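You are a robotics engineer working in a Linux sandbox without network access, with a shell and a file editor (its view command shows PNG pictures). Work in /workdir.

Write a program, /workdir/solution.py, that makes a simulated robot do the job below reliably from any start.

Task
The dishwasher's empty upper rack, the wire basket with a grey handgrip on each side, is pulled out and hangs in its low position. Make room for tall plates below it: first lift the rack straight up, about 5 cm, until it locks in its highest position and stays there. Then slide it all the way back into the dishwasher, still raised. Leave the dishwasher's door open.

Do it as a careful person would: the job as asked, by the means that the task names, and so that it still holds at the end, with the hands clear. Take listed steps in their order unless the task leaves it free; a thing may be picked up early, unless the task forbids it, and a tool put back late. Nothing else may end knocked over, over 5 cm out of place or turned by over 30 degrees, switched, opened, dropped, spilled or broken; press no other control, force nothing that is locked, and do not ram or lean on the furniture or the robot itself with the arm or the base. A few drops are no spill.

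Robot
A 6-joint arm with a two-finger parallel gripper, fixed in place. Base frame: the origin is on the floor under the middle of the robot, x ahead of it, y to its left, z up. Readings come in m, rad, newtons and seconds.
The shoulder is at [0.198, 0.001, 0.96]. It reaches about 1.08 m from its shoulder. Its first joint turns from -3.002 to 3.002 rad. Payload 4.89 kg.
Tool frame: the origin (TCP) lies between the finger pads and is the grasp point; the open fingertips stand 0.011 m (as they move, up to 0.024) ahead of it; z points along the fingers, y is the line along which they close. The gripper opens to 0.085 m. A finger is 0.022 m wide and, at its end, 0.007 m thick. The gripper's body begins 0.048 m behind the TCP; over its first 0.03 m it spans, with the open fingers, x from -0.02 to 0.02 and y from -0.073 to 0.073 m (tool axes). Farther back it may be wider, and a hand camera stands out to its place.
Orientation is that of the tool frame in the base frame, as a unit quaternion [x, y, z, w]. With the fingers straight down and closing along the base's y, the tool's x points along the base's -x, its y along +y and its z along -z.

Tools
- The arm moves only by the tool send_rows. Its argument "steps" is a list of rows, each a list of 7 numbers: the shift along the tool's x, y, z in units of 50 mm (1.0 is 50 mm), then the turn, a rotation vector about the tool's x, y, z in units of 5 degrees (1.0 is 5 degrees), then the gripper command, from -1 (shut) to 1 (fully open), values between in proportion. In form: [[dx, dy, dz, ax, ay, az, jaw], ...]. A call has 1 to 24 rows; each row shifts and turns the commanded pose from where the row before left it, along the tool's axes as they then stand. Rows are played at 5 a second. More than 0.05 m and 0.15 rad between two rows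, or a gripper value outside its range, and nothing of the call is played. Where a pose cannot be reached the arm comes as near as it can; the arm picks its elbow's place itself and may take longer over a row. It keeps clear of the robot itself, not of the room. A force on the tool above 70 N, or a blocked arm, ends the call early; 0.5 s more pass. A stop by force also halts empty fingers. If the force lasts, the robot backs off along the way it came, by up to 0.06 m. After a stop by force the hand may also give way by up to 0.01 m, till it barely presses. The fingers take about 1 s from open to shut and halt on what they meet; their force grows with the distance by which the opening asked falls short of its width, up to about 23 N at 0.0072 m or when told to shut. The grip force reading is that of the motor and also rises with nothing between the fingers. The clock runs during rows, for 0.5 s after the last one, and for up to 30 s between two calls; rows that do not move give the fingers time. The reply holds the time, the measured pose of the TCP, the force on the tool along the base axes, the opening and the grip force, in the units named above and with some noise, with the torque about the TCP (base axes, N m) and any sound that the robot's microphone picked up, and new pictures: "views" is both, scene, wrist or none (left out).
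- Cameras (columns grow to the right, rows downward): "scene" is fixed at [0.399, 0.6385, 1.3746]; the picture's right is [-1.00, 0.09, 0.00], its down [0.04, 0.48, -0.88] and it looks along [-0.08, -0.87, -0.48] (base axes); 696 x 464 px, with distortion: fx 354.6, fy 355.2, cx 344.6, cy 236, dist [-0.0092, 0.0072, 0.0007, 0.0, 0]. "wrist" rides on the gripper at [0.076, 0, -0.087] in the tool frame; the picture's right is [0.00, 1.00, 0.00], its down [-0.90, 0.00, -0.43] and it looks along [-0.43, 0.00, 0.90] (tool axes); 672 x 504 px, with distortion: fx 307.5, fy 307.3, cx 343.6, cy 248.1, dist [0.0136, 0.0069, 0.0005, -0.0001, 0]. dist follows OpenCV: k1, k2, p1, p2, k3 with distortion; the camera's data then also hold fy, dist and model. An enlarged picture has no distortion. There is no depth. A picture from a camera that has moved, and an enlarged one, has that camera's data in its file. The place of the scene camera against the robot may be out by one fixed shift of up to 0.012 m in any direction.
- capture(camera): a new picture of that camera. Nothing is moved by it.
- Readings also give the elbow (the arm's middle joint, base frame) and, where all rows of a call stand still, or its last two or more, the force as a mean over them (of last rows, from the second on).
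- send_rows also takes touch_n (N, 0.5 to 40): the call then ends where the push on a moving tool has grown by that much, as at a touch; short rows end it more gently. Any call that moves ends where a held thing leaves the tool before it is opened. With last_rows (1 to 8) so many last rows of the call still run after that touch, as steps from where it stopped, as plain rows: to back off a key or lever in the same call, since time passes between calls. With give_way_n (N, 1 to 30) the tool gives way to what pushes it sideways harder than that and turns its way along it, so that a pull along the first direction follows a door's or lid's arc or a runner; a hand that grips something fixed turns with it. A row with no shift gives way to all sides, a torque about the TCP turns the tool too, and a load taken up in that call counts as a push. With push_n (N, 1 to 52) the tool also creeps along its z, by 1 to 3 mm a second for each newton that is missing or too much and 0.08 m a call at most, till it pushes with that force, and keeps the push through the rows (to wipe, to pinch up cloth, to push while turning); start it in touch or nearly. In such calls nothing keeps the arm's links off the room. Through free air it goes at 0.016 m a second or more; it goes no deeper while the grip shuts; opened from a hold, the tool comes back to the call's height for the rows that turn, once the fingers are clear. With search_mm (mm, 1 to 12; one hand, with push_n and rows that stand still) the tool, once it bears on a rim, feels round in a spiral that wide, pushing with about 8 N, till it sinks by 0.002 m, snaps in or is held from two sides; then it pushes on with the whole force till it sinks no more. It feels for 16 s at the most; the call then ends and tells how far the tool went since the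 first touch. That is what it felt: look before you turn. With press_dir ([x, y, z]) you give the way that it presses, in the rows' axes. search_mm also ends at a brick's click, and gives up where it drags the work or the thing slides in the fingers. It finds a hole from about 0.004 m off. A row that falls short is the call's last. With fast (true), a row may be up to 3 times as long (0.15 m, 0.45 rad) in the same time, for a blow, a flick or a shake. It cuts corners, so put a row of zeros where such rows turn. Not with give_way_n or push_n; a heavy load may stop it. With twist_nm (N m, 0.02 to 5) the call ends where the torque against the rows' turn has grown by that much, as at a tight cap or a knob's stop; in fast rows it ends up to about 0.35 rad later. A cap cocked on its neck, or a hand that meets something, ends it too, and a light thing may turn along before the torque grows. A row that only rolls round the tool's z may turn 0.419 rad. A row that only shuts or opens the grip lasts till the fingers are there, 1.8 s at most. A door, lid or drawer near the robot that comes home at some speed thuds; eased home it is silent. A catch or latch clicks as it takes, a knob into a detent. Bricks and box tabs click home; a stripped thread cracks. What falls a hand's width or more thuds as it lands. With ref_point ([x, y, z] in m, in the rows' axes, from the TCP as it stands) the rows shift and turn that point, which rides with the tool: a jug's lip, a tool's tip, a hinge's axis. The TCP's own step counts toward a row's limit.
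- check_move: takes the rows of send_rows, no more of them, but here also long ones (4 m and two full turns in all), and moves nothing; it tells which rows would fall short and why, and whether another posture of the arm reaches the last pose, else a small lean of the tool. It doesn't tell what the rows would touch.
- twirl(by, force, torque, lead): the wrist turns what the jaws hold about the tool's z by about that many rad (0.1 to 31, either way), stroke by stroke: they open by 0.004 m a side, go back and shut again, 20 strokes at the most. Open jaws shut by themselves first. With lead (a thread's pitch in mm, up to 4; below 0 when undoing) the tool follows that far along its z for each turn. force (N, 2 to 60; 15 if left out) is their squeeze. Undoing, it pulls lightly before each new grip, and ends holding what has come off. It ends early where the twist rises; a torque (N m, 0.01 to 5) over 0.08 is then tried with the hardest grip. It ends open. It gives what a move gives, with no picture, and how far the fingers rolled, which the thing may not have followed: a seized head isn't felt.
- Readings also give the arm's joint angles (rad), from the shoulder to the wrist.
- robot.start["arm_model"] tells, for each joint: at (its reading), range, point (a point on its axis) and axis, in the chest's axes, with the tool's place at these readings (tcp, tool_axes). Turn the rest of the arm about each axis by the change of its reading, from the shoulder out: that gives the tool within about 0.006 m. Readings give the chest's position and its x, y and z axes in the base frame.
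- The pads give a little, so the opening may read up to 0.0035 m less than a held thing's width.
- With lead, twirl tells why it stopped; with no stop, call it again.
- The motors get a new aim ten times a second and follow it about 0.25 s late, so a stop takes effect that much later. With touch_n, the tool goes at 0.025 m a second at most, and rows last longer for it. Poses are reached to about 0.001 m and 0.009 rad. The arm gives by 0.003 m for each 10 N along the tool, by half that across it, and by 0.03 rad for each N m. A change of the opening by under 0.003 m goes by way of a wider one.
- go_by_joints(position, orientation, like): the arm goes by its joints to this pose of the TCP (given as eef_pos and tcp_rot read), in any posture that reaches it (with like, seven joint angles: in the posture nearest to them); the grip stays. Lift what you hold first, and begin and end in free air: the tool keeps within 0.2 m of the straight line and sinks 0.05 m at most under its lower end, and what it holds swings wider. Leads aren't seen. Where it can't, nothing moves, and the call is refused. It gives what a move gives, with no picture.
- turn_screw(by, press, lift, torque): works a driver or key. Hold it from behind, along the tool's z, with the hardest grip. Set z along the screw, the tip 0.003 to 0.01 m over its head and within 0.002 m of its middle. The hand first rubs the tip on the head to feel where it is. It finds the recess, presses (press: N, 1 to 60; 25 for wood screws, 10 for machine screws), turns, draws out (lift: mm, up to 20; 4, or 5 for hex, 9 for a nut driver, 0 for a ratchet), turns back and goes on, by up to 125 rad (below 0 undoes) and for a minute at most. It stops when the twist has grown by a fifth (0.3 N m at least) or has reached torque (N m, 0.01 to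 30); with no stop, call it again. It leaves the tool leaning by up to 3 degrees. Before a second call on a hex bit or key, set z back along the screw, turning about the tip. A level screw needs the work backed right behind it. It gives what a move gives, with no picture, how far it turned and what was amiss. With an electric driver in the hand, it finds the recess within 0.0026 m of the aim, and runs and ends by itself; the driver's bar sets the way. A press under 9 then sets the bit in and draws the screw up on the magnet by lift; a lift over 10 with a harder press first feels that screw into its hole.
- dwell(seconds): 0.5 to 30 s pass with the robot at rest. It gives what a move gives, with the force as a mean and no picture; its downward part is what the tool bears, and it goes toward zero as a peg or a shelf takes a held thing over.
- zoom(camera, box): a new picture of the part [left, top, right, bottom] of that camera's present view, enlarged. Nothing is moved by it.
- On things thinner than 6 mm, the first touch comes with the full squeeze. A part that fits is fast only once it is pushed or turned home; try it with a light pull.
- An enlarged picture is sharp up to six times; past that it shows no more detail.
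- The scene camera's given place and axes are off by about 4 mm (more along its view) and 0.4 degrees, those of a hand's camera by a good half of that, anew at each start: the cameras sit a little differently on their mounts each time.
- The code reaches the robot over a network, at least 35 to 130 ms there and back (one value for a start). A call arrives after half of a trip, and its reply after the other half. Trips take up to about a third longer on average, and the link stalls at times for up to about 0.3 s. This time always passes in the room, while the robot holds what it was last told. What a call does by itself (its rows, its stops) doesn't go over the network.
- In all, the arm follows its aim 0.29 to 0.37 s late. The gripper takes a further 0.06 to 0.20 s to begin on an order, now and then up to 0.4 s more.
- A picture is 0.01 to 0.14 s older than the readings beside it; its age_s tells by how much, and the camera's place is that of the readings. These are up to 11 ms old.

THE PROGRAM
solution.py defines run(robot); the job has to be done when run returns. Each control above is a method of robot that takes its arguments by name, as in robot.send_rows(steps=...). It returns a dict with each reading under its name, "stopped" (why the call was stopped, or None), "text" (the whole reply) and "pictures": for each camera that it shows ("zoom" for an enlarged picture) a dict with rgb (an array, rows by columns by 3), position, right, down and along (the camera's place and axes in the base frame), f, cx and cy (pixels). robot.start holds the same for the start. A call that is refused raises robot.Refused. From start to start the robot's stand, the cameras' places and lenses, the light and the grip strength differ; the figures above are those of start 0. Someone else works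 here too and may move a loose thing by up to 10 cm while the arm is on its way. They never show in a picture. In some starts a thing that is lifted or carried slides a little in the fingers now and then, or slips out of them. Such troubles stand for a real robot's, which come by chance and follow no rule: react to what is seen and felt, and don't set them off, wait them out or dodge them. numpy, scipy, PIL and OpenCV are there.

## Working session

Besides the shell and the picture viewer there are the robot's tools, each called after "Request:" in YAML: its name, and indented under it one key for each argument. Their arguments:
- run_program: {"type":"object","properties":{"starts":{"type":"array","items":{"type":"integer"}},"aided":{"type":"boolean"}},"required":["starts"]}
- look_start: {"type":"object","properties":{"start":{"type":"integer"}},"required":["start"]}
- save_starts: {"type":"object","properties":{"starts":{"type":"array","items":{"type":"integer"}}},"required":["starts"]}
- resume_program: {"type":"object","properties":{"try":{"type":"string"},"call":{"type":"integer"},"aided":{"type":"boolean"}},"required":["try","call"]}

Start 0 reads:
time: 0.0
eef_pos: [0.198, -0.4388, 0.881]
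tcp_rot: [0.0, 1.0, 0.0, 0.0]
contact_force: [0.5, 0.5, 0.9]
moment: [0.01, 0.0, 0.01]
opening: 0.0853
grip_force: 0.1
joint angles: [-1.562, 0.108, 0.0, 2.185, 2.293, 1.571, -1.562]
elbow: [0.0644, -0.0511, 1.383]
chest position: [0.0, 0.0, 0.9601]
chest axes: [[1.0, 0.0002, 0.0], [-0.0002, 1.0, 0.0], [0.0, 0.0, 1.0]]
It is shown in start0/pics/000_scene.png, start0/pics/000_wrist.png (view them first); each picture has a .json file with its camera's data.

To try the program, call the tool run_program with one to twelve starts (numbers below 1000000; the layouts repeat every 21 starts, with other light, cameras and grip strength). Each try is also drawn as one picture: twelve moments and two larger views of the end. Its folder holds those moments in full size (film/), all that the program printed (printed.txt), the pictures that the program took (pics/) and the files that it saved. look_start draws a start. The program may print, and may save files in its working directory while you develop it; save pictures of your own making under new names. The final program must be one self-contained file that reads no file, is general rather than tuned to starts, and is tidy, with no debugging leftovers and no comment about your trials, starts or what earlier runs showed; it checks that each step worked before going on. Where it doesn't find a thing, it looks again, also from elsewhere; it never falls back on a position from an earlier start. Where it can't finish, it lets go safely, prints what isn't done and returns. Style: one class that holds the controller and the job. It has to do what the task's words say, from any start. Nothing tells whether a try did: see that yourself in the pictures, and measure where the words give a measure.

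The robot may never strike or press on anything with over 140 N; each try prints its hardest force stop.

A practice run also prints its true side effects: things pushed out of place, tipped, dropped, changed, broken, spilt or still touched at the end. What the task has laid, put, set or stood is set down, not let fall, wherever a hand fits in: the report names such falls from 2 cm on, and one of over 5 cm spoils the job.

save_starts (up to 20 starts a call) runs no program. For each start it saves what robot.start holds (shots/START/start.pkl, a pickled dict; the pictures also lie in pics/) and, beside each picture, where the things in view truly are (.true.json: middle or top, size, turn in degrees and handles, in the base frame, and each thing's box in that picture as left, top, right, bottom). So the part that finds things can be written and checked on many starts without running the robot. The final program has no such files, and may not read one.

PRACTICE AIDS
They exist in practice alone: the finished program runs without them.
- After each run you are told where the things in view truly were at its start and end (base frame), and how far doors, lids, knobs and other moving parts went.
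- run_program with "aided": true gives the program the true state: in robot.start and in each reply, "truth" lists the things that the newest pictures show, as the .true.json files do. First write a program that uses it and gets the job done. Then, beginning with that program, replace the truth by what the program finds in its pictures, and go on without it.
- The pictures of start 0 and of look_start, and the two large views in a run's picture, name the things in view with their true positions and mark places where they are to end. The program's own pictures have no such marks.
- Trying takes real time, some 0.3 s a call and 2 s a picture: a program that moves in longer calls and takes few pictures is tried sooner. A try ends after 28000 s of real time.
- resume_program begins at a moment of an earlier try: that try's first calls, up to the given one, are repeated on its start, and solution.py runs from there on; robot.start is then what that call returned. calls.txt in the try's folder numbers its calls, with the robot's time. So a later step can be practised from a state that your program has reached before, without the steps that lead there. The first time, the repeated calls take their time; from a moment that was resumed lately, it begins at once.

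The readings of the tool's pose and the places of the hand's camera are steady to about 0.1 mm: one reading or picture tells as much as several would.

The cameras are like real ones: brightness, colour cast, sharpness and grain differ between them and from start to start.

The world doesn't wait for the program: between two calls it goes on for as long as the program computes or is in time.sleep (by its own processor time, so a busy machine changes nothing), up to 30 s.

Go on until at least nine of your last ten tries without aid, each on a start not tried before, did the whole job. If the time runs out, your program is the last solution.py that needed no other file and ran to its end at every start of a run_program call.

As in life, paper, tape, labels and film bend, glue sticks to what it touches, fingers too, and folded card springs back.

```bash
cd /workdir; ls -laR . | head -50; cat start0/pics/*.json
```

```text
.:
total 16
drwxr-xr-x  4 agent agent 4096 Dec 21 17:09 .
drwxr-xr-x 22 root  root  4096 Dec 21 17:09 ..
drwxr-xr-x  2 agent agent 4096 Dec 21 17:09 pics
drwxr-xr-x  3 agent agent 4096 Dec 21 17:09 start0

./pics:
total 8
drwxr-xr-x 2 agent agent 4096 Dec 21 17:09 .
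drwxr-xr-x 4 agent agent 4096 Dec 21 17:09 ..

./start0:
total 12
drwxr-xr-x 3 agent agent 4096 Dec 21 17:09 .
drwxr-xr-x 4 agent agent 4096 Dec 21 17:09 ..
drwxr-xr-x 2 agent agent 4096 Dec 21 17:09 pics

./start0/pics:
total 924
drwxr-xr-x 2 agent agent   4096 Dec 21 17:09 .
drwxr-xr-x 3 agent agent   4096 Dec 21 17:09 ..
-rw-r--r-- 1 agent agent    272 Jan  1  1970 000_scene.json
-rw-r--r-- 1 agent agent 461076 Jan  1  1970 000_scene.png
-rw-r--r-- 1 agent agent    274 Jan  1  1970 000_wrist.json
-rw-r--r-- 1 agent agent 464742 Jan  1  1970 000_wrist.png
{"position": [0.399, 0.6385, 1.3746], "right": [-0.9961, 0.0885, 0.0], "down": [0.0426, 0.4795, -0.8765], "along": [-0.0776, -0.8731, -0.4814], "f": 354.6, "cx": 344.6, "cy": 236.0, "fy": 355.2, "dist": [-0.0092, 0.0072, 0.0007, 0.0, 0], "model": "radial", "age_s": 0.041}{"position": [0.1218, -0.4385, 0.9682], "right": [-0.0015, 1.0, 0.0006], "down": [0.9028, 0.0011, 0.4302], "along": [0.4302, 0.0011, -0.9028], "f": 307.5, "cx": 343.6, "cy": 248.1, "fy": 307.3, "dist": [0.0136, 0.0069, 0.0005, -0.0001, 0], "model": "radial", "age_s": 0.038}
```

View /workdir/start0/pics/000_scene.png

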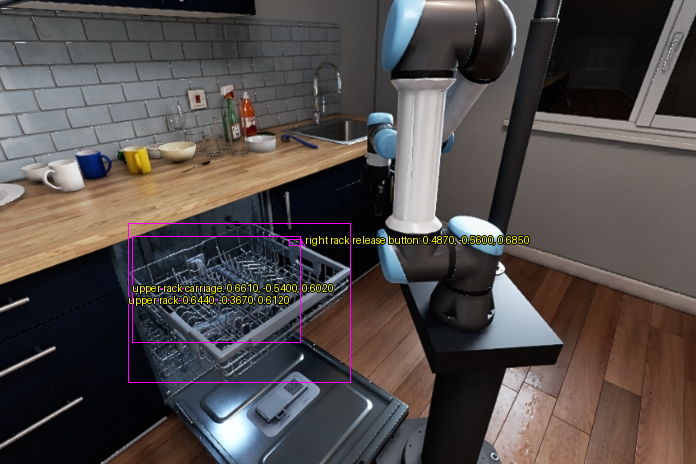

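View /workdir/start0/pics/000_wrist.png

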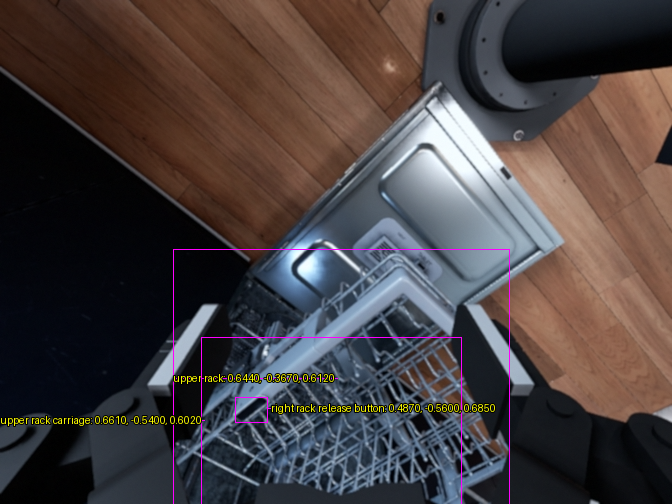

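Request:
save_starts:
  starts: [0,1,2,3,4,5,6,7,8,9,10,11,12,13,14,15,16,17,18,19]

```text
shots/0: start.pkl, pics/000_scene.true.json, pics/000_wrist.true.json
shots/1: start.pkl, pics/000_scene.true.json, pics/000_wrist.true.json
shots/2: start.pkl, pics/000_scene.true.json, pics/000_wrist.true.json
shots/3: start.pkl, pics/000_scene.true.json, pics/000_wrist.true.json
shots/4: start.pkl, pics/000_scene.true.json, pics/000_wrist.true.json
shots/5: start.pkl, pics/000_scene.true.json, pics/000_wrist.true.json
shots/6: start.pkl, pics/000_scene.true.json, pics/000_wrist.true.json
shots/7: start.pkl, pics/000_scene.true.json, pics/000_wrist.true.json
shots/8: start.pkl, pics/000_scene.true.json, pics/000_wrist.true.json
shots/9: start.pkl, pics/000_scene.true.json, pics/000_wrist.true.json
shots/10: start.pkl, pics/000_scene.true.json, pics/000_wrist.true.json
shots/11: start.pkl, pics/000_scene.true.json, pics/000_wrist.true.json
shots/12: start.pkl, pics/000_scene.true.json, pics/000_wrist.true.json
shots/13: start.pkl, pics/000_scene.true.json, pics/000_wrist.true.json
shots/14: start.pkl, pics/000_scene.true.json, pics/000_wrist.true.json
shots/15: start.pkl, pics/000_scene.true.json, pics/000_wrist.true.json
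shots/16: start.pkl, pics/000_scene.true.json, pics/000_wrist.true.json
shots/17: start.pkl, pics/000_scene.true.json, pics/000_wrist.true.json
shots/18: start.pkl, pics/000_scene.true.json, pics/000_wrist.true.json
shots/19: start.pkl, pics/000_scene.true.json, pics/000_wrist.true.json
```

```bash
cd /workdir; nproc; free -g; python3 -c "import cv2,scipy,numpy;print(cv2.__version__,scipy.__version__,numpy.__version__)"; python3 --version; pip list 2>/dev/null | head -50
```

```text
2
               total        used        free      shared  buff/cache   available
Mem:               3           0           3           0           0           3
Swap:              0           0           0
4.12.0 1.16.1 2.3.5
Python 3.13.15
```

```bash
cd /workdir; ls -R shots/0; cat shots/0/pics/*.true.json; python3 -c "
import pickle
s=pickle.load(open('shots/0/start.pkl','rb'))
for k,v in s.items():
    if k=='pictures':
        for c,p in v.items():
            print(c,{a:(b if a!='rgb' else b.shape) for a,b in p.items()})
    else: print(k,':',v)
"
```

```text
shots/0:
pics
start.pkl

shots/0/pics:
000_scene.json
000_scene.png
000_scene.true.json
000_wrist.json
000_wrist.png
000_wrist.true.json
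{"time_s": 0.0, "things": [{"name": "upper rack", "centre": [0.644, -0.367, 0.612], "handles": [[0.444, -0.516, 0.661], [0.802, -0.158, 0.661]], "moves": "slides", "axis": [0.0, 0.0, -1.0], "now": 0.055, "shut_open": [0.0, 0.055], "box": [128, 223, 350, 382]}, {"name": "upper rack carriage", "centre": [0.661, -0.54, 0.602], "handles": [[0.474, -0.191, 0.666]], "moves": "slides", "axis": [-0.71, 0.71, 0.0], "now": 0.505, "shut_open": [0.0, 0.505], "box": [132, 236, 300, 342]}, {"name": "right rack release button", "centre": [0.487, -0.56, 0.685], "handles": [[0.482, -0.555, 0.688]], "moves": "slides", "axis": [0.0, 0.0, -1.0], "now": -0.0, "shut_open": [0.0, 0.003], "box": [289, 239, 301, 245]}]}{"time_s": 0.0, "things": [{"name": "upper rack", "centre": [0.644, -0.367, 0.612], "handles": [[0.444, -0.516, 0.661], [0.802, -0.158, 0.661]], "moves": "slides", "axis": [0.0, 0.0, -1.0], "now": 0.055, "shut_open": [0.0, 0.055], "box": [173, 249, 509, 507]}, {"name": "upper rack carriage", "centre": [0.661, -0.54, 0.602], "handles": [[0.474, -0.191, 0.666]], "moves": "slides", "axis": [-0.71, 0.71, 0.0], "now": 0.505, "shut_open": [0.0, 0.505], "box": [201, 337, 461, 506]}, {"name": "right rack release button", "centre": [0.487, -0.56, 0.685], "handles": [[0.482, -0.555, 0.688]], "moves": "slides", "axis": [0.0, 0.0, -1.0], "now": -0.0, "shut_open": [0.0, 0.003], "box": [235, 397, 267, 422]}]}stopped : None
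text : time: 0.0
eef_pos: [0.198, -0.4388, 0.881]
tcp_rot: [0.0, 1.0, 0.0, 0.0]
contact_force: [0.5, 0.5, 0.9]
moment: [0.01, 0.0, 0.01]
opening: 0.0853
grip_force: 0.1
joint angles: [-1.562, 0.108, 0.0, 2.185, 2.293, 1.571, -1.562]
elbow: [0.0644, -0.0511, 1.383]
chest position: [0.0, 0.0, 0.9601]
chest axes: [[1.0, 0.0002, 0.0], [-0.0002, 1.0, 0.0], [0.0, 0.0, 1.0]]
time : 0.0
eef_pos : [0.198, -0.4388, 0.881]
tcp_rot : [0.0, 1.0, 0.0, 0.0]
contact_force : [0.5, 0.5, 0.9]
moment : [0.01, 0.0, 0.01]
opening : 0.0853
grip_force : 0.1
joint angles : [-1.562, 0.108, 0.0, 2.185, 2.293, 1.571, -1.562]
elbow : [0.0644, -0.0511, 1.383]
chest position : [0.0, 0.0, 0.9601]
chest axes : [[1.0, 0.0002, 0.0], [-0.0002, 1.0, 0.0], [0.0, 0.0, 1.0]]
scene {'position': array([0.399 , 0.6385, 1.3746]), 'right': array([-0.9961,  0.0885,  0.    ]), 'down': array([ 0.0426,  0.4795, -0.8765]), 'along': array([-0.0776, -0.8731, -0.4814]), 'f': 354.6, 'cx': 344.6, 'cy': 236.0, 'fy': 355.2, 'dist': array([-0.0092,  0.0072,  0.0007,  0.    ,  0.    ]), 'model': 'radial', 'age_s': 0.041, 'rgb': (464, 696, 3)}
wrist {'position': array([ 0.1218, -0.4385,  0.9682]), 'right': array([-1.5e-03,  1.0e+00,  6.0e-04]), 'down': array([0.9028, 0.0011, 0.4302]), 'along': array([ 0.4302,  0.0011, -0.9028]), 'f': 307.5, 'cx': 343.6, 'cy': 248.1, 'fy': 307.3, 'dist': array([ 0.0136,  0.0069,  0.0005, -0.0001,  0.    ]), 'model': 'radial', 'age_s': 0.038, 'rgb': (504, 672, 3)}
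arm_model : {'at': [-1.56172, 0.10873, 0.0, 2.18515, 2.29389, 1.5708, -1.5619], 'range': [[-2.96706, 2.96706], [-1.65806, 1.95477], [0.0, 0.0], [0.03491, 2.86234], [-1.15192, 4.76475], [-2.96706, 2.96706], [-3.05433, 3.05433]], 'point': [[0.06, 0.0, 0.0], [0.198, 0.0012, 0.0], [0.198, 0.0012, 0.0], [0.0674, -0.0461, 0.4225], [0.0701, -0.34, 0.1631], [0.1971, -0.3388, 0.1631], [0.198, -0.4388, 0.0631]], 'axis': [[0.0, 0.0, 1.0], [1.0, 0.009, 0.0], [0.0, 0.0, 0.0], [1.0, 0.009, 0.0], [-1.0, -0.009, 0.0], [-0.009, 1.0, 0.0001], [0.0, 0.0001, -1.0]], 'slides': [False, False, False, False, False, False, False], 'tcp': [0.198, -0.4388, -0.079], 'tool_axes': [[-1.0, -0.0002, 0.0], [-0.0002, 1.0, 0.0001], [0.0, 0.0001, -1.0]]}
```

```bash
cd /workdir; cat > mont.py <<'E'
import pickle,cv2,numpy as np,sys
for cam in ['scene','wrist']:
  for part in range(2):
    ims=[]
    for i in range(part*10,part*10+10):
        s=pickle.load(open(f'shots/{i}/start.pkl','rb'))
        im=cv2.resize(s['pictures'][cam]['rgb'][:,:,::-1],(500,350))
        cv2.putText(im,str(i),(5,25),0,1,(0,255,255),2)
        ims.append(im)
    ims+= [ims[0]*0]*2
    cv2.imwrite(f'pics/m_{cam}{part}.png',np.vstack([np.hstack(ims[r*4:r*4+4]) for r in range(3)]))
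E
python3 mont.py
```

```text
(no output)
```

View /workdir/pics/m_scene0.png

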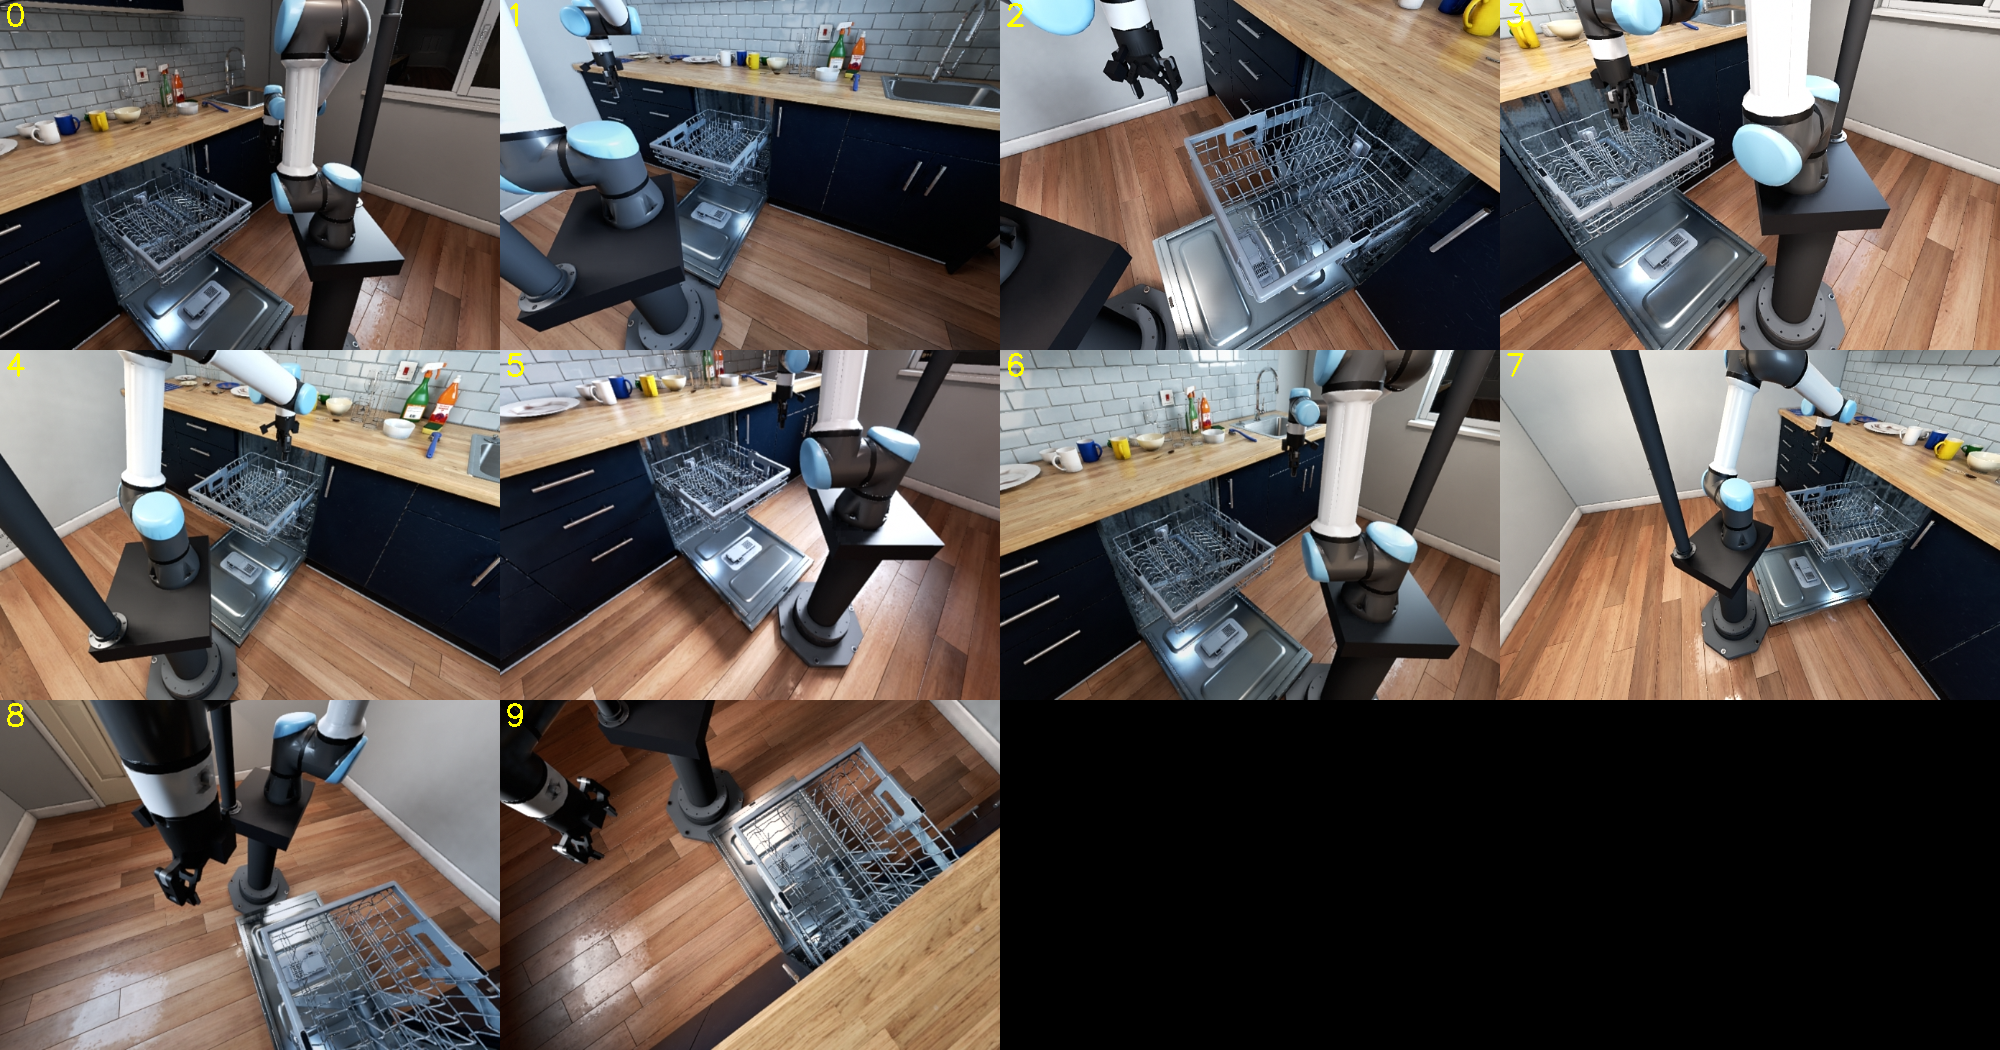

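View /workdir/pics/m_wrist0.png

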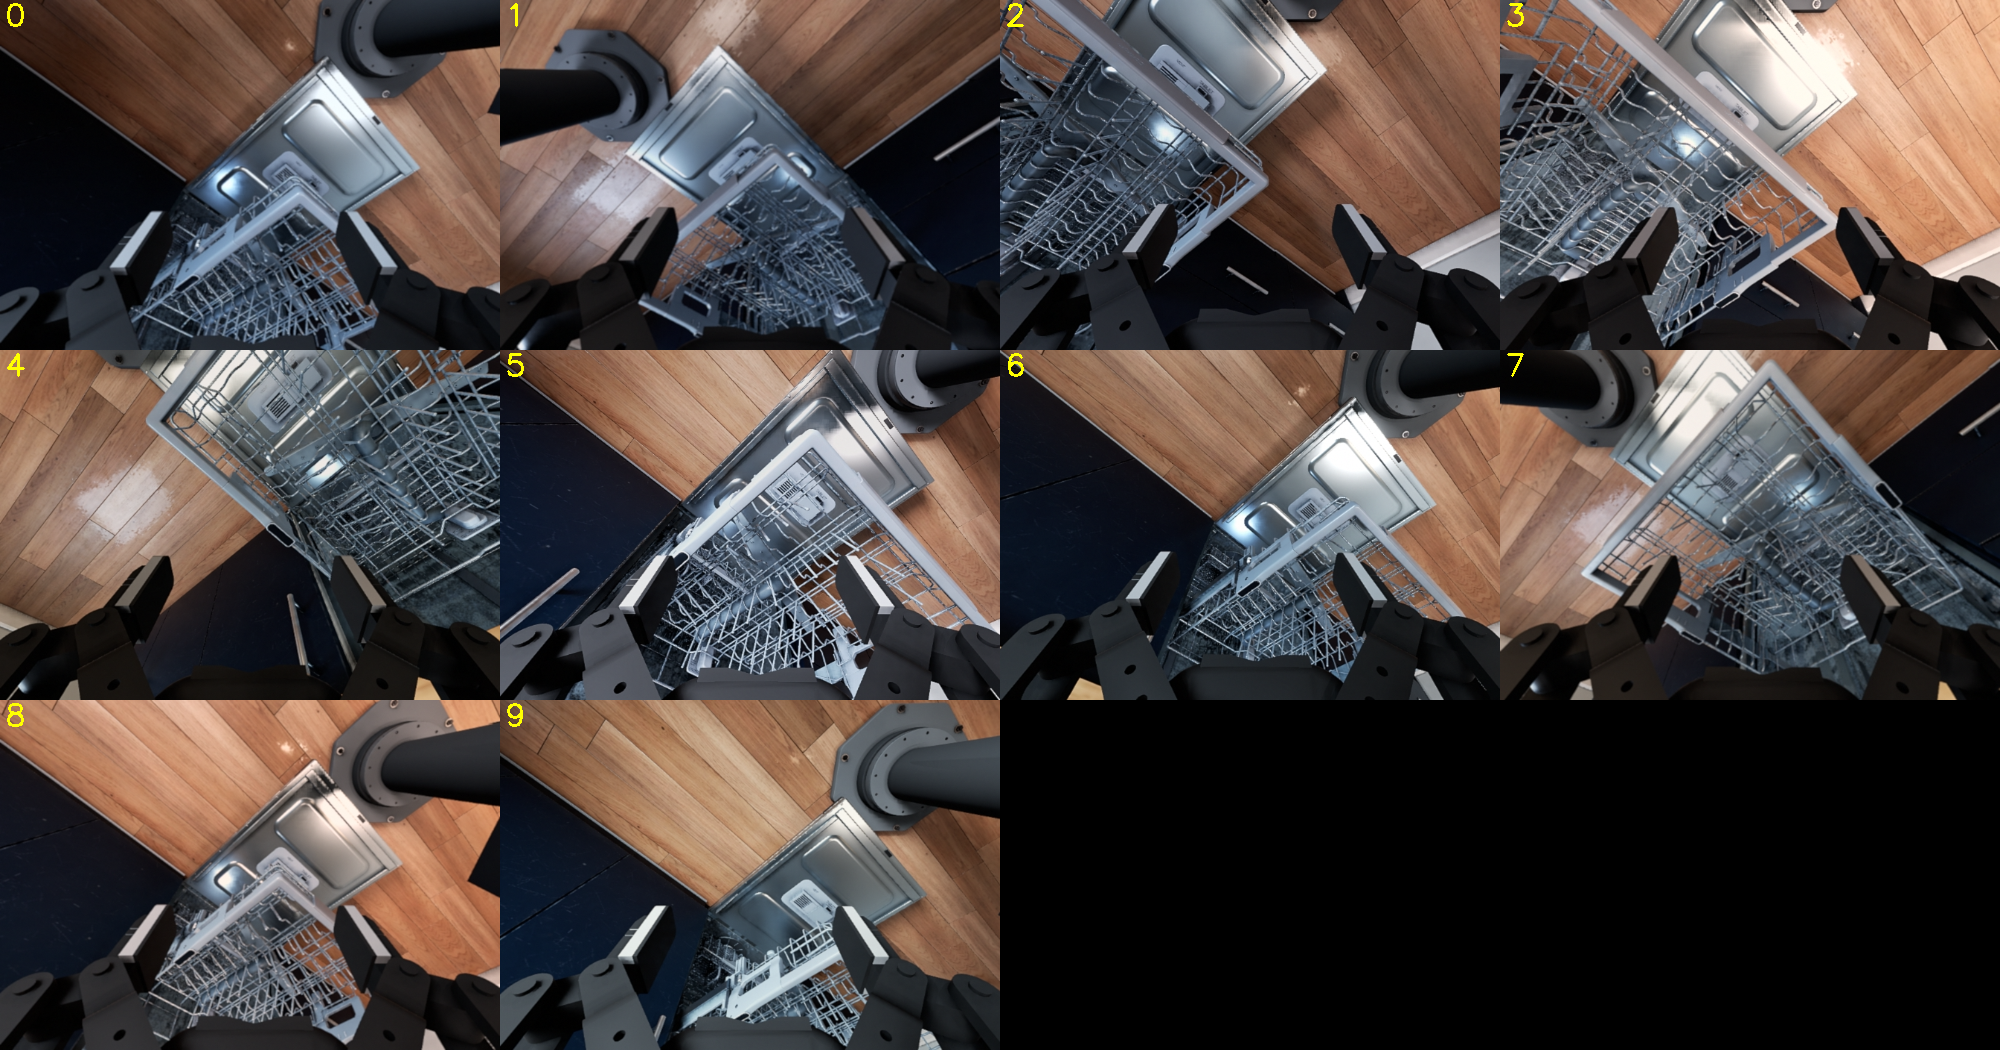

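```bash
cd /workdir; python3 -c "
import pickle,json,numpy as np
for i in range(20):
    s=pickle.load(open(f'shots/{i}/start.pkl','rb'))
    t=json.load(open(f'shots/{i}/pics/000_scene.true.json'))['things']
    print(i,'tcp',s['eef_pos'],s['tcp_rot'],'sh',s['arm_model']['point'][1],s['chest position'][2],'cam',s['pictures']['scene']['position'])
    for x in t:
        print('    ',x['name'][-12:],x['centre'],x.get('handles'),x.get('axis') if 'carr' in x['name'] else '',x.get('now'),x.get('shut_open')[1])
"
```

```text
0 tcp [0.198, -0.4388, 0.881] [0.0, 1.0, 0.0, 0.0] sh [0.198, 0.0012, 0.0] 0.9601 cam [0.399  0.6385 1.3746]
     upper rack [0.644, -0.367, 0.612] [[0.444, -0.516, 0.661], [0.802, -0.158, 0.661]]  0.055 0.055
     ack carriage [0.661, -0.54, 0.602] [[0.474, -0.191, 0.666]] [-0.71, 0.71, 0.0] 0.505 0.505
     lease button [0.487, -0.56, 0.685] [[0.482, -0.555, 0.688]]  -0.0 0.003
1 tcp [-0.0111, 0.589, 0.9527] [0.0, 1.0, 0.0, 0.0] sh [-0.0772, 0.0148, 0.0] 0.96 cam [ 0.2236 -0.4901  1.213 ]
     upper rack [0.403, 0.608, 0.612] [[0.552, 0.408, 0.661], [0.193, 0.767, 0.661]]  0.055 0.055
     ack carriage [0.575, 0.625, 0.602] [[0.226, 0.438, 0.666]] [-0.71, -0.71, 0.0] 0.505 0.505
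2 tcp [0.4666, -0.1343, 0.8832] [0.0, 1.0, 0.0, 0.0] sh [0.1421, 0.1109, 0.0] 0.9602 cam [ 0.0579 -0.4974  1.2107]
     upper rack [0.538, -0.473, 0.612] [[0.338, -0.623, 0.661], [0.696, -0.264, 0.661]]  0.055 0.055
     ack carriage [0.555, -0.646, 0.602] [[0.368, -0.297, 0.666]] [-0.71, 0.71, 0.0] 0.505 0.505
     lease button [0.739, -0.307, 0.685] [[0.734, -0.302, 0.688]]  -0.0 0.003
3 tcp [0.4905, -0.1454, 0.8875] [0.0, 1.0, 0.0, 0.0] sh [0.1408, 0.1119, 0.0] 0.9601 cam [0.2192 0.4898 1.2126]
     upper rack [0.644, -0.367, 0.612] [[0.444, -0.516, 0.661], [0.802, -0.158, 0.661]]  0.055 0.055
     ack carriage [0.661, -0.54, 0.602] [[0.474, -0.191, 0.666]] [-0.71, 0.71, 0.0] 0.505 0.505
     lease button [0.846, -0.201, 0.685] [[0.84, -0.196, 0.688]]  -0.0 0.003
4 tcp [0.4833, 0.4064, 0.9422] [0.0, 1.0, 0.0, 0.0] sh [-0.0103, 0.1187, 0.0] 0.96 cam [ 0.2213 -0.4901  1.3723]
     upper rack [0.403, 0.608, 0.612] [[0.552, 0.408, 0.661], [0.193, 0.767, 0.661]]  0.055 0.055
     ack carriage [0.575, 0.625, 0.602] [[0.226, 0.438, 0.666]] [-0.71, -0.71, 0.0] 0.505 0.505
     lease button [0.595, 0.452, 0.685] [[0.59, 0.447, 0.688]]  -0.0 0.003
     ing tine row [0.583, 0.592, 0.58] [[0.489, 0.553, 0.595]]  68.0 68.0
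5 tcp [0.2508, -0.5453, 0.876] [0.0, 1.0, 0.0, 0.0] sh [0.1973, 0.0141, 0.0] 0.96 cam [0.4001 0.4904 1.2118]
     upper rack [0.537, -0.474, 0.612] [[0.338, -0.623, 0.661], [0.696, -0.264, 0.661]]  0.055 0.055
     ack carriage [0.555, -0.646, 0.602] [[0.368, -0.297, 0.666]] [-0.71, 0.71, 0.0] 0.505 0.505
     lease button [0.381, -0.666, 0.685] [[0.376, -0.661, 0.688]]  -0.0 0.003
     ing tine row [0.521, -0.653, 0.58] [[0.482, -0.56, 0.595]]  68.0 68.0
6 tcp [0.2284, -0.545, 0.9569] [0.0, 1.0, 0.0, 0.0] sh [0.1977, 0.0086, 0.0] 0.9599 cam [0.4002 0.4891 1.3735]
     upper rack [0.644, -0.367, 0.612] [[0.444, -0.517, 0.661], [0.802, -0.158, 0.661]]  0.055 0.055
     ack carriage [0.661, -0.54, 0.602] [[0.474, -0.191, 0.666]] [-0.71, 0.71, 0.0] 0.505 0.505
     lease button [0.487, -0.56, 0.685] [[0.482, -0.555, 0.688]]  -0.0 0.003
7 tcp [0.1938, 0.6041, 0.9509] [0.0, 1.0, 0.0, 0.0] sh [-0.0651, 0.0583, 0.0] 0.96 cam [ 0.395  -0.4913  1.3724]
     upper rack [0.403, 0.608, 0.612] [[0.552, 0.408, 0.661], [0.193, 0.767, 0.661]]  0.055 0.055
     ack carriage [0.575, 0.625, 0.602] [[0.226, 0.438, 0.666]] [-0.71, -0.71, 0.0] 0.505 0.505
     lease button [0.237, 0.81, 0.685] [[0.232, 0.805, 0.688]]  -0.0 0.003
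8 tcp [0.0828, -0.521, 0.9441] [0.0, 1.0, 0.0, 0.0] sh [0.1948, -0.0296, 0.0] 0.9601 cam [ 0.2168 -0.6436  1.2099]
     upper rack [0.538, -0.473, 0.612] [[0.338, -0.623, 0.661], [0.696, -0.264, 0.661]]  0.055 0.055
     ack carriage [0.555, -0.646, 0.602] [[0.368, -0.297, 0.666]] [-0.71, 0.71, 0.0] 0.505 0.505
     lease button [0.381, -0.666, 0.685] [[0.376, -0.661, 0.688]]  -0.0 0.003
9 tcp [0.0599, -0.5273, 0.8914] [0.0, 1.0, 0.0, 0.0] sh [0.1935, -0.0351, 0.0] 0.96 cam [ 0.3994 -0.6474  1.368 ]
     upper rack [0.644, -0.367, 0.612] [[0.444, -0.516, 0.661], [0.802, -0.158, 0.661]]  0.055 0.055
     ack carriage [0.661, -0.54, 0.602] [[0.474, -0.191, 0.666]] [-0.71, 0.71, 0.0] 0.505 0.505
10 tcp [0.5305, 0.1812, 0.9053] [0.0, 1.0, 0.0, 0.0] sh [0.0464, 0.1373, 0.0] 0.96 cam [ 0.4075 -0.4935  1.2123]
     upper rack [0.403, 0.608, 0.612] [[0.552, 0.408, 0.661], [0.193, 0.767, 0.661]]  0.055 0.055
     ack carriage [0.575, 0.625, 0.602] [[0.226, 0.438, 0.666]] [-0.71, -0.71, 0.0] 0.505 0.505
     lease button [0.595, 0.452, 0.685] [[0.59, 0.447, 0.688]]  -0.0 0.003
11 tcp [0.0211, -0.5696, 0.8684] [0.0, 1.0, 0.0, 0.0] sh [0.1916, -0.0415, 0.0] 0.96 cam [ 0.2174 -0.6467  1.2084]
     upper rack [0.538, -0.473, 0.612] [[0.338, -0.623, 0.661], [0.696, -0.264, 0.661]]  0.055 0.055
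     ack carriage [0.555, -0.646, 0.602] [[0.368, -0.297, 0.666]] [-0.71, 0.71, 0.0] 0.505 0.505
     lease button [0.381, -0.666, 0.685] [[0.376, -0.661, 0.688]]  -0.0 0.003
12 tcp [0.5062, -0.2228, 0.8821] [0.0, 1.0, 0.0, 0.0] sh [0.1526, 0.1023, 0.0] 0.9601 cam [ 0.0586 -0.4965  1.2116]
     upper rack [0.644, -0.367, 0.612] [[0.444, -0.516, 0.661], [0.802, -0.158, 0.661]]  0.055 0.055
     ack carriage [0.661, -0.54, 0.602] [[0.474, -0.191, 0.666]] [-0.71, 0.71, 0.0] 0.505 0.505
     lease button [0.487, -0.56, 0.685] [[0.482, -0.555, 0.688]]  -0.0 0.003
     lease button [0.846, -0.201, 0.685] [[0.84, -0.196, 0.688]]  -0.0 0.003
     er spray arm [0.667, -0.383, 0.511] None  0.0 360.0
13 tcp [0.164, 0.4235, 0.8923] [0.0, 1.0, 0.0, 0.0] sh [-0.0574, 0.0725, 0.0] 0.9598 cam [ 0.3937 -0.6419  1.2126]
     upper rack [0.403, 0.608, 0.612] [[0.552, 0.408, 0.661], [0.193, 0.767, 0.661]]  0.055 0.055
     ack carriage [0.575, 0.625, 0.602] [[0.226, 0.438, 0.666]] [-0.71, -0.71, 0.0] 0.505 0.505
     lease button [0.237, 0.81, 0.685] [[0.232, 0.805, 0.688]]  -0.0 0.003
14 tcp [0.0717, -0.5298, 0.8641] [0.0, 1.0, 0.0, 0.0] sh [0.1942, -0.032, 0.0] 0.96 cam [ 0.2219 -0.6456  1.2087]
     upper rack [0.538, -0.473, 0.612] [[0.338, -0.623, 0.661], [0.696, -0.264, 0.661]]  0.055 0.055
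     ack carriage [0.555, -0.646, 0.602] [[0.368, -0.297, 0.666]] [-0.71, 0.71, 0.0] 0.505 0.505
     lease button [0.381, -0.666, 0.685] [[0.376, -0.661, 0.688]]  -0.0 0.003
15 tcp [0.6086, 0.0686, 0.9684] [0.0, 1.0, 0.0, 0.0] sh [0.0766, 0.137, 0.0] 0.9598 cam [0.2223 0.4896 1.3732]
     upper rack [0.644, -0.367, 0.612] [[0.444, -0.516, 0.661], [0.802, -0.158, 0.661]]  0.055 0.055
     ack carriage [0.661, -0.54, 0.602] [[0.474, -0.191, 0.666]] [-0.71, 0.71, 0.0] 0.505 0.505
16 tcp [0.3047, 0.4375, 0.9352] [0.0, 1.0, 0.0, 0.0] sh [-0.0381, 0.0971, 0.0] 0.9599 cam [ 0.3976 -0.6374  1.2177]
     upper rack [0.403, 0.608, 0.612] [[0.552, 0.408, 0.661], [0.193, 0.767, 0.661]]  0.055 0.055
     ack carriage [0.575, 0.625, 0.602] [[0.226, 0.438, 0.666]] [-0.71, -0.71, 0.0] 0.505 0.505
     lease button [0.595, 0.452, 0.685] [[0.59, 0.447, 0.688]]  -0.0 0.003
17 tcp [0.3748, -0.3011, 0.908] [0.0, 1.0, 0.0, 0.0] sh [0.1814, 0.0656, 0.0] 0.96 cam [ 0.0573 -0.4995  1.2099]
     upper rack [0.538, -0.473, 0.612] [[0.338, -0.623, 0.661], [0.696, -0.264, 0.661]]  0.055 0.055
     ack carriage [0.555, -0.646, 0.602] [[0.368, -0.297, 0.666]] [-0.71, 0.71, 0.0] 0.505 0.505
     lease button [0.739, -0.307, 0.685] [[0.734, -0.302, 0.688]]  -0.0 0.003
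     lease button [0.381, -0.666, 0.685] [[0.376, -0.661, 0.688]]  -0.0 0.003
18 tcp [0.6234, 0.0463, 0.9679] [0.0, 1.0, 0.0, 0.0] sh [0.0817, 0.1363, 0.0] 0.9599 cam [0.2239 0.4946 1.3696]
     upper rack [0.644, -0.367, 0.612] [[0.444, -0.516, 0.661], [0.802, -0.158, 0.661]]  0.055 0.055
     ack carriage [0.661, -0.54, 0.602] [[0.474, -0.191, 0.666]] [-0.71, 0.71, 0.0] 0.505 0.505
     lease button [0.846, -0.201, 0.685] [[0.84, -0.196, 0.688]]  -0.0 0.003
19 tcp [0.3165, 0.3664, 0.9173] [0.0, 1.0, 0.0, 0.0] sh [-0.0242, 0.1094, 0.0] 0.9602 cam [ 0.3965 -0.6412  1.2117]
     upper rack [0.403, 0.608, 0.612] [[0.552, 0.408, 0.661], [0.193, 0.767, 0.661]]  0.055 0.055
     ack carriage [0.575, 0.625, 0.602] [[0.226, 0.438, 0.666]] [-0.71, -0.71, 0.0] 0.505 0.505
     lease button [0.595, 0.452, 0.685] [[0.59, 0.447, 0.688]]  -0.0 0.003
```

```bash
cd /workdir; cat > solution.py <<'E'
import numpy as np, pickle
from scipy.spatial.transform import Rotation as Rot

class C:
    def __init__(s, robot):
        s.r=robot; s.last=robot.start; s.jaw=1.0
    def pose(s):
        return np.array(s.last['eef_pos']), Rot.from_quat(s.last['tcp_rot']).as_matrix()
    def rows(s,p,R,step=0.04,turn=0.12):
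        p0,R0=s.pose()
        rv=Rot.from_matrix(R0.T@R).as_rotvec()
        n=max(1,int(np.ceil(max(np.linalg.norm(p-p0)/step,np.linalg.norm(rv)/turn))))
        out=[]
        for i in range(n):
            Ri=R0@Rot.from_rotvec(rv*i/n).as_matrix()
            out.append([*(Ri.T@(p-p0)/n/0.05),*(np.degrees(rv)/n/5),s.jaw])
        return [[float(x) for x in r] for r in out]
    def move(s,p,R,views='none',**k):
        rows=s.rows(np.array(p),R)
        while rows:
            s.last=s.r.send_rows(steps=rows[:24],views=views if len(rows)<=24 else 'none',**k); rows=rows[24:]
        print(s.last['text'],'\n want',np.round(p,4))
        return s.last

def toolR(z,x):
    z=np.array(z,float);z/=np.linalg.norm(z);x=np.array(x,float);x-=z*(x@z);x/=np.linalg.norm(x)
    return np.column_stack([x,np.cross(z,x),z])

def run(robot):
    c=C(robot)
    print(robot.start['truth'])
    T=robot.start['truth']
    if isinstance(T,dict): T=T.get('things',T)
    t={x['name']:x for x in T}
    h=np.array(t['upper rack']['handles']); O=h.mean(0); O[2]=0
    u=-np.array(t['upper rack carriage']['axis']); u/=np.linalg.norm(u)
    Z=np.array([0,0,1.]); v=np.cross(Z,u)
    W=lambda a,b,z:O+a*u+b*v+z*Z
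    shots=[]
    def shot(p,R):
        r=c.move(p,R,views='wrist'); shots.append(r['pictures']['wrist'])
    p,R=c.pose()
    c.move([p[0],p[1],1.0],R)
    def cam(pos,target,up):
        a=target-pos;a/=np.linalg.norm(a)
        d=-up-a*(-up@a);d/=np.linalg.norm(d)
        r=np.cross(d,a)
        M=np.column_stack([r,d,a]); K=np.array([[0,1,0],[-.9028,0,-.4302],[-.4302,0,.9028]]).T
        R=Rot.from_matrix(M@K.T).as_matrix()
        return pos-R@np.array([.076,0,-.087]),R
    shot(*cam(W(-0.2,0,1.12),W(0.0,0,0.66),-u))
    shot(*cam(W(-0.05,0,1.12),W(0.0,0,0.66),-u))
    shot(*cam(W(-0.1,-0.1,0.9),W(0.0,-0.25,0.66),-u))
    shot(*cam(W(-0.1,-0.25,0.9),W(0.0,-0.25,0.66),-u))
    shot(*cam(W(-0.1,-0.36,0.9),W(0.0,-0.25,0.66),-u))
    shot(*cam(W(-0.1,0.1,0.9),W(0.0,0.25,0.66),-u))
    shot(*cam(W(-0.1,0.25,0.9),W(0.0,0.25,0.66),-u))
    shot(*cam(W(-0.2,0.0,0.9),W(-0.2,0.0,0.66),-u))
    pickle.dump(shots,open('shots.pkl','wb'))
E
```

```text
(no output)
```

Request:
run_program:
  starts: [0]
  aided: true

```text
start 0: the program ran to its end; ended at 18 s after 9 calls; force stops 0; side effects: none; picture: runs/002_start0/film.png
truly, at the start (base frame, m): upper rack middle [0.644, -0.367, 0.612], slid to 0.055 (shut 0.0, open 0.055); upper rack carriage middle [0.661, -0.54, 0.602], slid to 0.505 (shut 0.0, open 0.505); right rack release button middle [0.487, -0.56, 0.685], slid to -0.0 (shut 0.0, open 0.003)
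truly, at the end (base frame, m): upper rack middle [0.644, -0.367, 0.612], slid to 0.055 (shut 0.0, open 0.055); upper rack carriage middle [0.661, -0.54, 0.602], slid to 0.505 (shut 0.0, open 0.505); left rack release button middle [0.846, -0.201, 0.685], slid to -0.0 (shut 0.0, open 0.003); upper spray arm middle [0.667, -0.383, 0.511], turned to 0.0 degrees (shut 0.0, open 360.0); right folding tine row middle [0.628, -0.547, 0.58], turned to 68.0 degrees (shut 0.0, open 68.0); left folding tine row middle [0.839, -0.379, 0.601], turned to 0.0 degrees (shut 0.0, open 68.0)
truly, parts that move: upper rack slides from 0 (shut) to 55 (open) mm: 55 at the start, 55 to 55 on the way, 55 at the end; upper rack carriage slides from 0 (shut) to 505 (open) mm: 505 at the start, 505 to 505 on the way, 505 at the end; right rack release button slides from 0 (shut) to 3 (open) mm: -0 at the start, -0 to -0 on the way, -0 at the end; left rack release button slides from 0 (shut) to 3 (open) mm: -0 at the start, -0 to -0 on the way, -0 at the end; right folding tine row turns from 0 (shut) to 68 (open) degrees: 68 at the start, 68 to 68 on the way, 68 at the end; upper spray arm turns from 0 (shut) to 360 (open) degrees: 0 at the start, 0 to 0 on the way, 0 at the end; left folding tine row turns from 0 (shut) to 68 (open) degrees: 0 at the start, 0 to 0 on the way, 0 at the end
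7, -3.142]
chest position: [0.0, 0.0, 0.9601]
chest axes: [[1.0, 0.0, 0.0], [0.0, 1.0, 0.0], [0.0, 0.0, 1.0]] 
 want [ 0.4932 -0.4194  0.8199]
time: 9.6
eef_pos: [0.427, -0.4939, 0.8075]
tcp_rot: [0.384, 0.923, 0.009, -0.02]
contact_force: [0.2, -0.5, -0.6]
moment: [0.02, 0.02, -0.01]
opening: 0.0853
grip_force: 0.0
joint angles: [-1.145, 0.557, 0.0, 1.763, 2.276, 1.587, -0.356]
elbow: [0.1565, -0.2056, 1.32]
joints allow a turn about the tool's z of: [3.316, -2.618]
chest position: [0.0, 0.0, 0.9601]
chest axes: [[1.0, -0.0001, 0.0], [0.0001, 1.0, 0.0], [0.0, 0.0, 1.0]] 
 want [ 0.4261 -0.4937  0.8093]
time: 11.1
eef_pos: [0.3736, -0.5422, 0.8163]
tcp_rot: [0.365, 0.905, 0.212, 0.042]
contact_force: [-0.1, -1.4, -0.9]
moment: [-0.01, -0.03, 0.02]
opening: 0.0853
grip_force: 0.0
joint angles: [-1.379, 0.644, 0.0, 1.562, 1.883, 1.272, -0.661]
elbow: [0.1126, -0.2487, 1.3019]
joints allow a turn about the tool's z of: [3.665, -2.269]
chest position: [0.0, 0.0, 0.9601]
chest axes: [[1.0, -0.0001, 0.0], [0.0001, 1.0, 0.0], [0.0, 0.0, 1.0]] 
 want [ 0.3736 -0.5419  0.8155]
time: 14.2
eef_pos: [0.7069, -0.2058, 0.8193]
tcp_rot: [0.356, 0.892, 0.273, 0.056]
contact_force: [0.5, 0.6, 0.0]
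moment: [0.0, 0.03, -0.02]
opening: 0.0853
grip_force: 0.0
joint angles: [-0.705, 0.646, 0.0, 1.677, 2.246, 1.011, 0.033]
elbow: [0.2588, -0.1603, 1.2992]
joints allow a turn about the tool's z of: [2.967, -2.967]
chest position: [0.0, 0.0001, 0.9601]
chest axes: [[1.0, 0.0001, 0.0], [-0.0001, 1.0, -0.0001], [0.0, 0.0001, 1.0]] 
 want [ 0.7054 -0.2072  0.8199]
time: 16.0
eef_pos: [0.7785, -0.1415, 0.8122]
tcp_rot: [0.382, 0.924, 0.009, -0.02]
contact_force: [0.5, 0.0, 0.1]
moment: [0.0, -0.02, 0.01]
opening: 0.0853
grip_force: 0.0
joint angles: [-0.386, 0.77, 0.0, 1.358, 2.089, 1.553, 0.4]
elbow: [0.3387, -0.1077, 1.2651]
joints allow a turn about the tool's z of: [2.618, -3.316]
chest position: [0.0, 0.0, 0.9601]
chest axes: [[1.0, 0.0001, 0.0], [-0.0001, 1.0, 0.0], [0.0, 0.0, 1.0]] 
 want [ 0.7797 -0.1401  0.8093]
time: 18.3
eef_pos: [0.5045, -0.2143, 0.7866]
tcp_rot: [0.372, 0.902, 0.086, -0.202]
contact_force: [0.1, 0.2, -0.5]
moment: [-0.01, -0.01, -0.01]
opening: 0.0853
grip_force: 0.0
joint angles: [-0.737, 0.522, 0.0, 1.845, 1.927, 1.546, 0.04]
elbow: [0.2215, -0.1366, 1.3256]
joints allow a turn about the tool's z of: [2.967, -2.967]
chest position: [0.0, 0.0, 0.9601]
chest axes: [[1.0, -0.0001, 0.0], [0.0001, 1.0, 0.0], [0.0, 0.0, 1.0]] 
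 want [ 0.5036 -0.2176  0.7888]
```

```bash
cd /workdir; ls -R runs/002_start0 | head -60; cat runs/002_start0/calls.txt | cut -c1-200; python3 -c "
import pickle,cv2,numpy as np
s=pickle.load(open('runs/002_start0/shots.pkl','rb'))
ims=[x['rgb'][:,:,::-1] for x in s]
cv2.imwrite('pics/a.png',np.vstack([np.hstack(ims[0:2]),np.hstack(ims[2:4])]))
cv2.imwrite('pics/b.png',np.vstack([np.hstack(ims[4:6]),np.hstack(ims[6:8])]))
"
```

```text
runs/002_start0:
calls.txt
film
film.png
pics
printed.txt
shots.pkl
solution.py

runs/002_start0/film:
00_0s.png
01_0s.png
02_6s.png
03_6s.png
04_6s.png
05_11s.png
06_11s.png
07_18s.png
08_18s.png
09_18s.png
10_18s.png
11_18s.png

runs/002_start0/pics:
000_scene.json
000_scene.png
000_wrist.json
000_wrist.png
002_wrist.json
002_wrist.png
003_wrist.json
003_wrist.png
005_wrist.json
005_wrist.png
006_wrist.json
006_wrist.png
007_wrist.json
007_wrist.png
009_wrist.json
009_wrist.png
010_wrist.json
010_wrist.png
011_wrist.json
011_wrist.png
1 1.3 s send_rows
2 4.2 s send_rows
3 5.8 s send_rows
4 7.8 s send_rows
5 9.6 s send_rows
6 11.1 s send_rows
7 14.2 s send_rows
8 16.0 s send_rows
9 18.3 s send_rows
```

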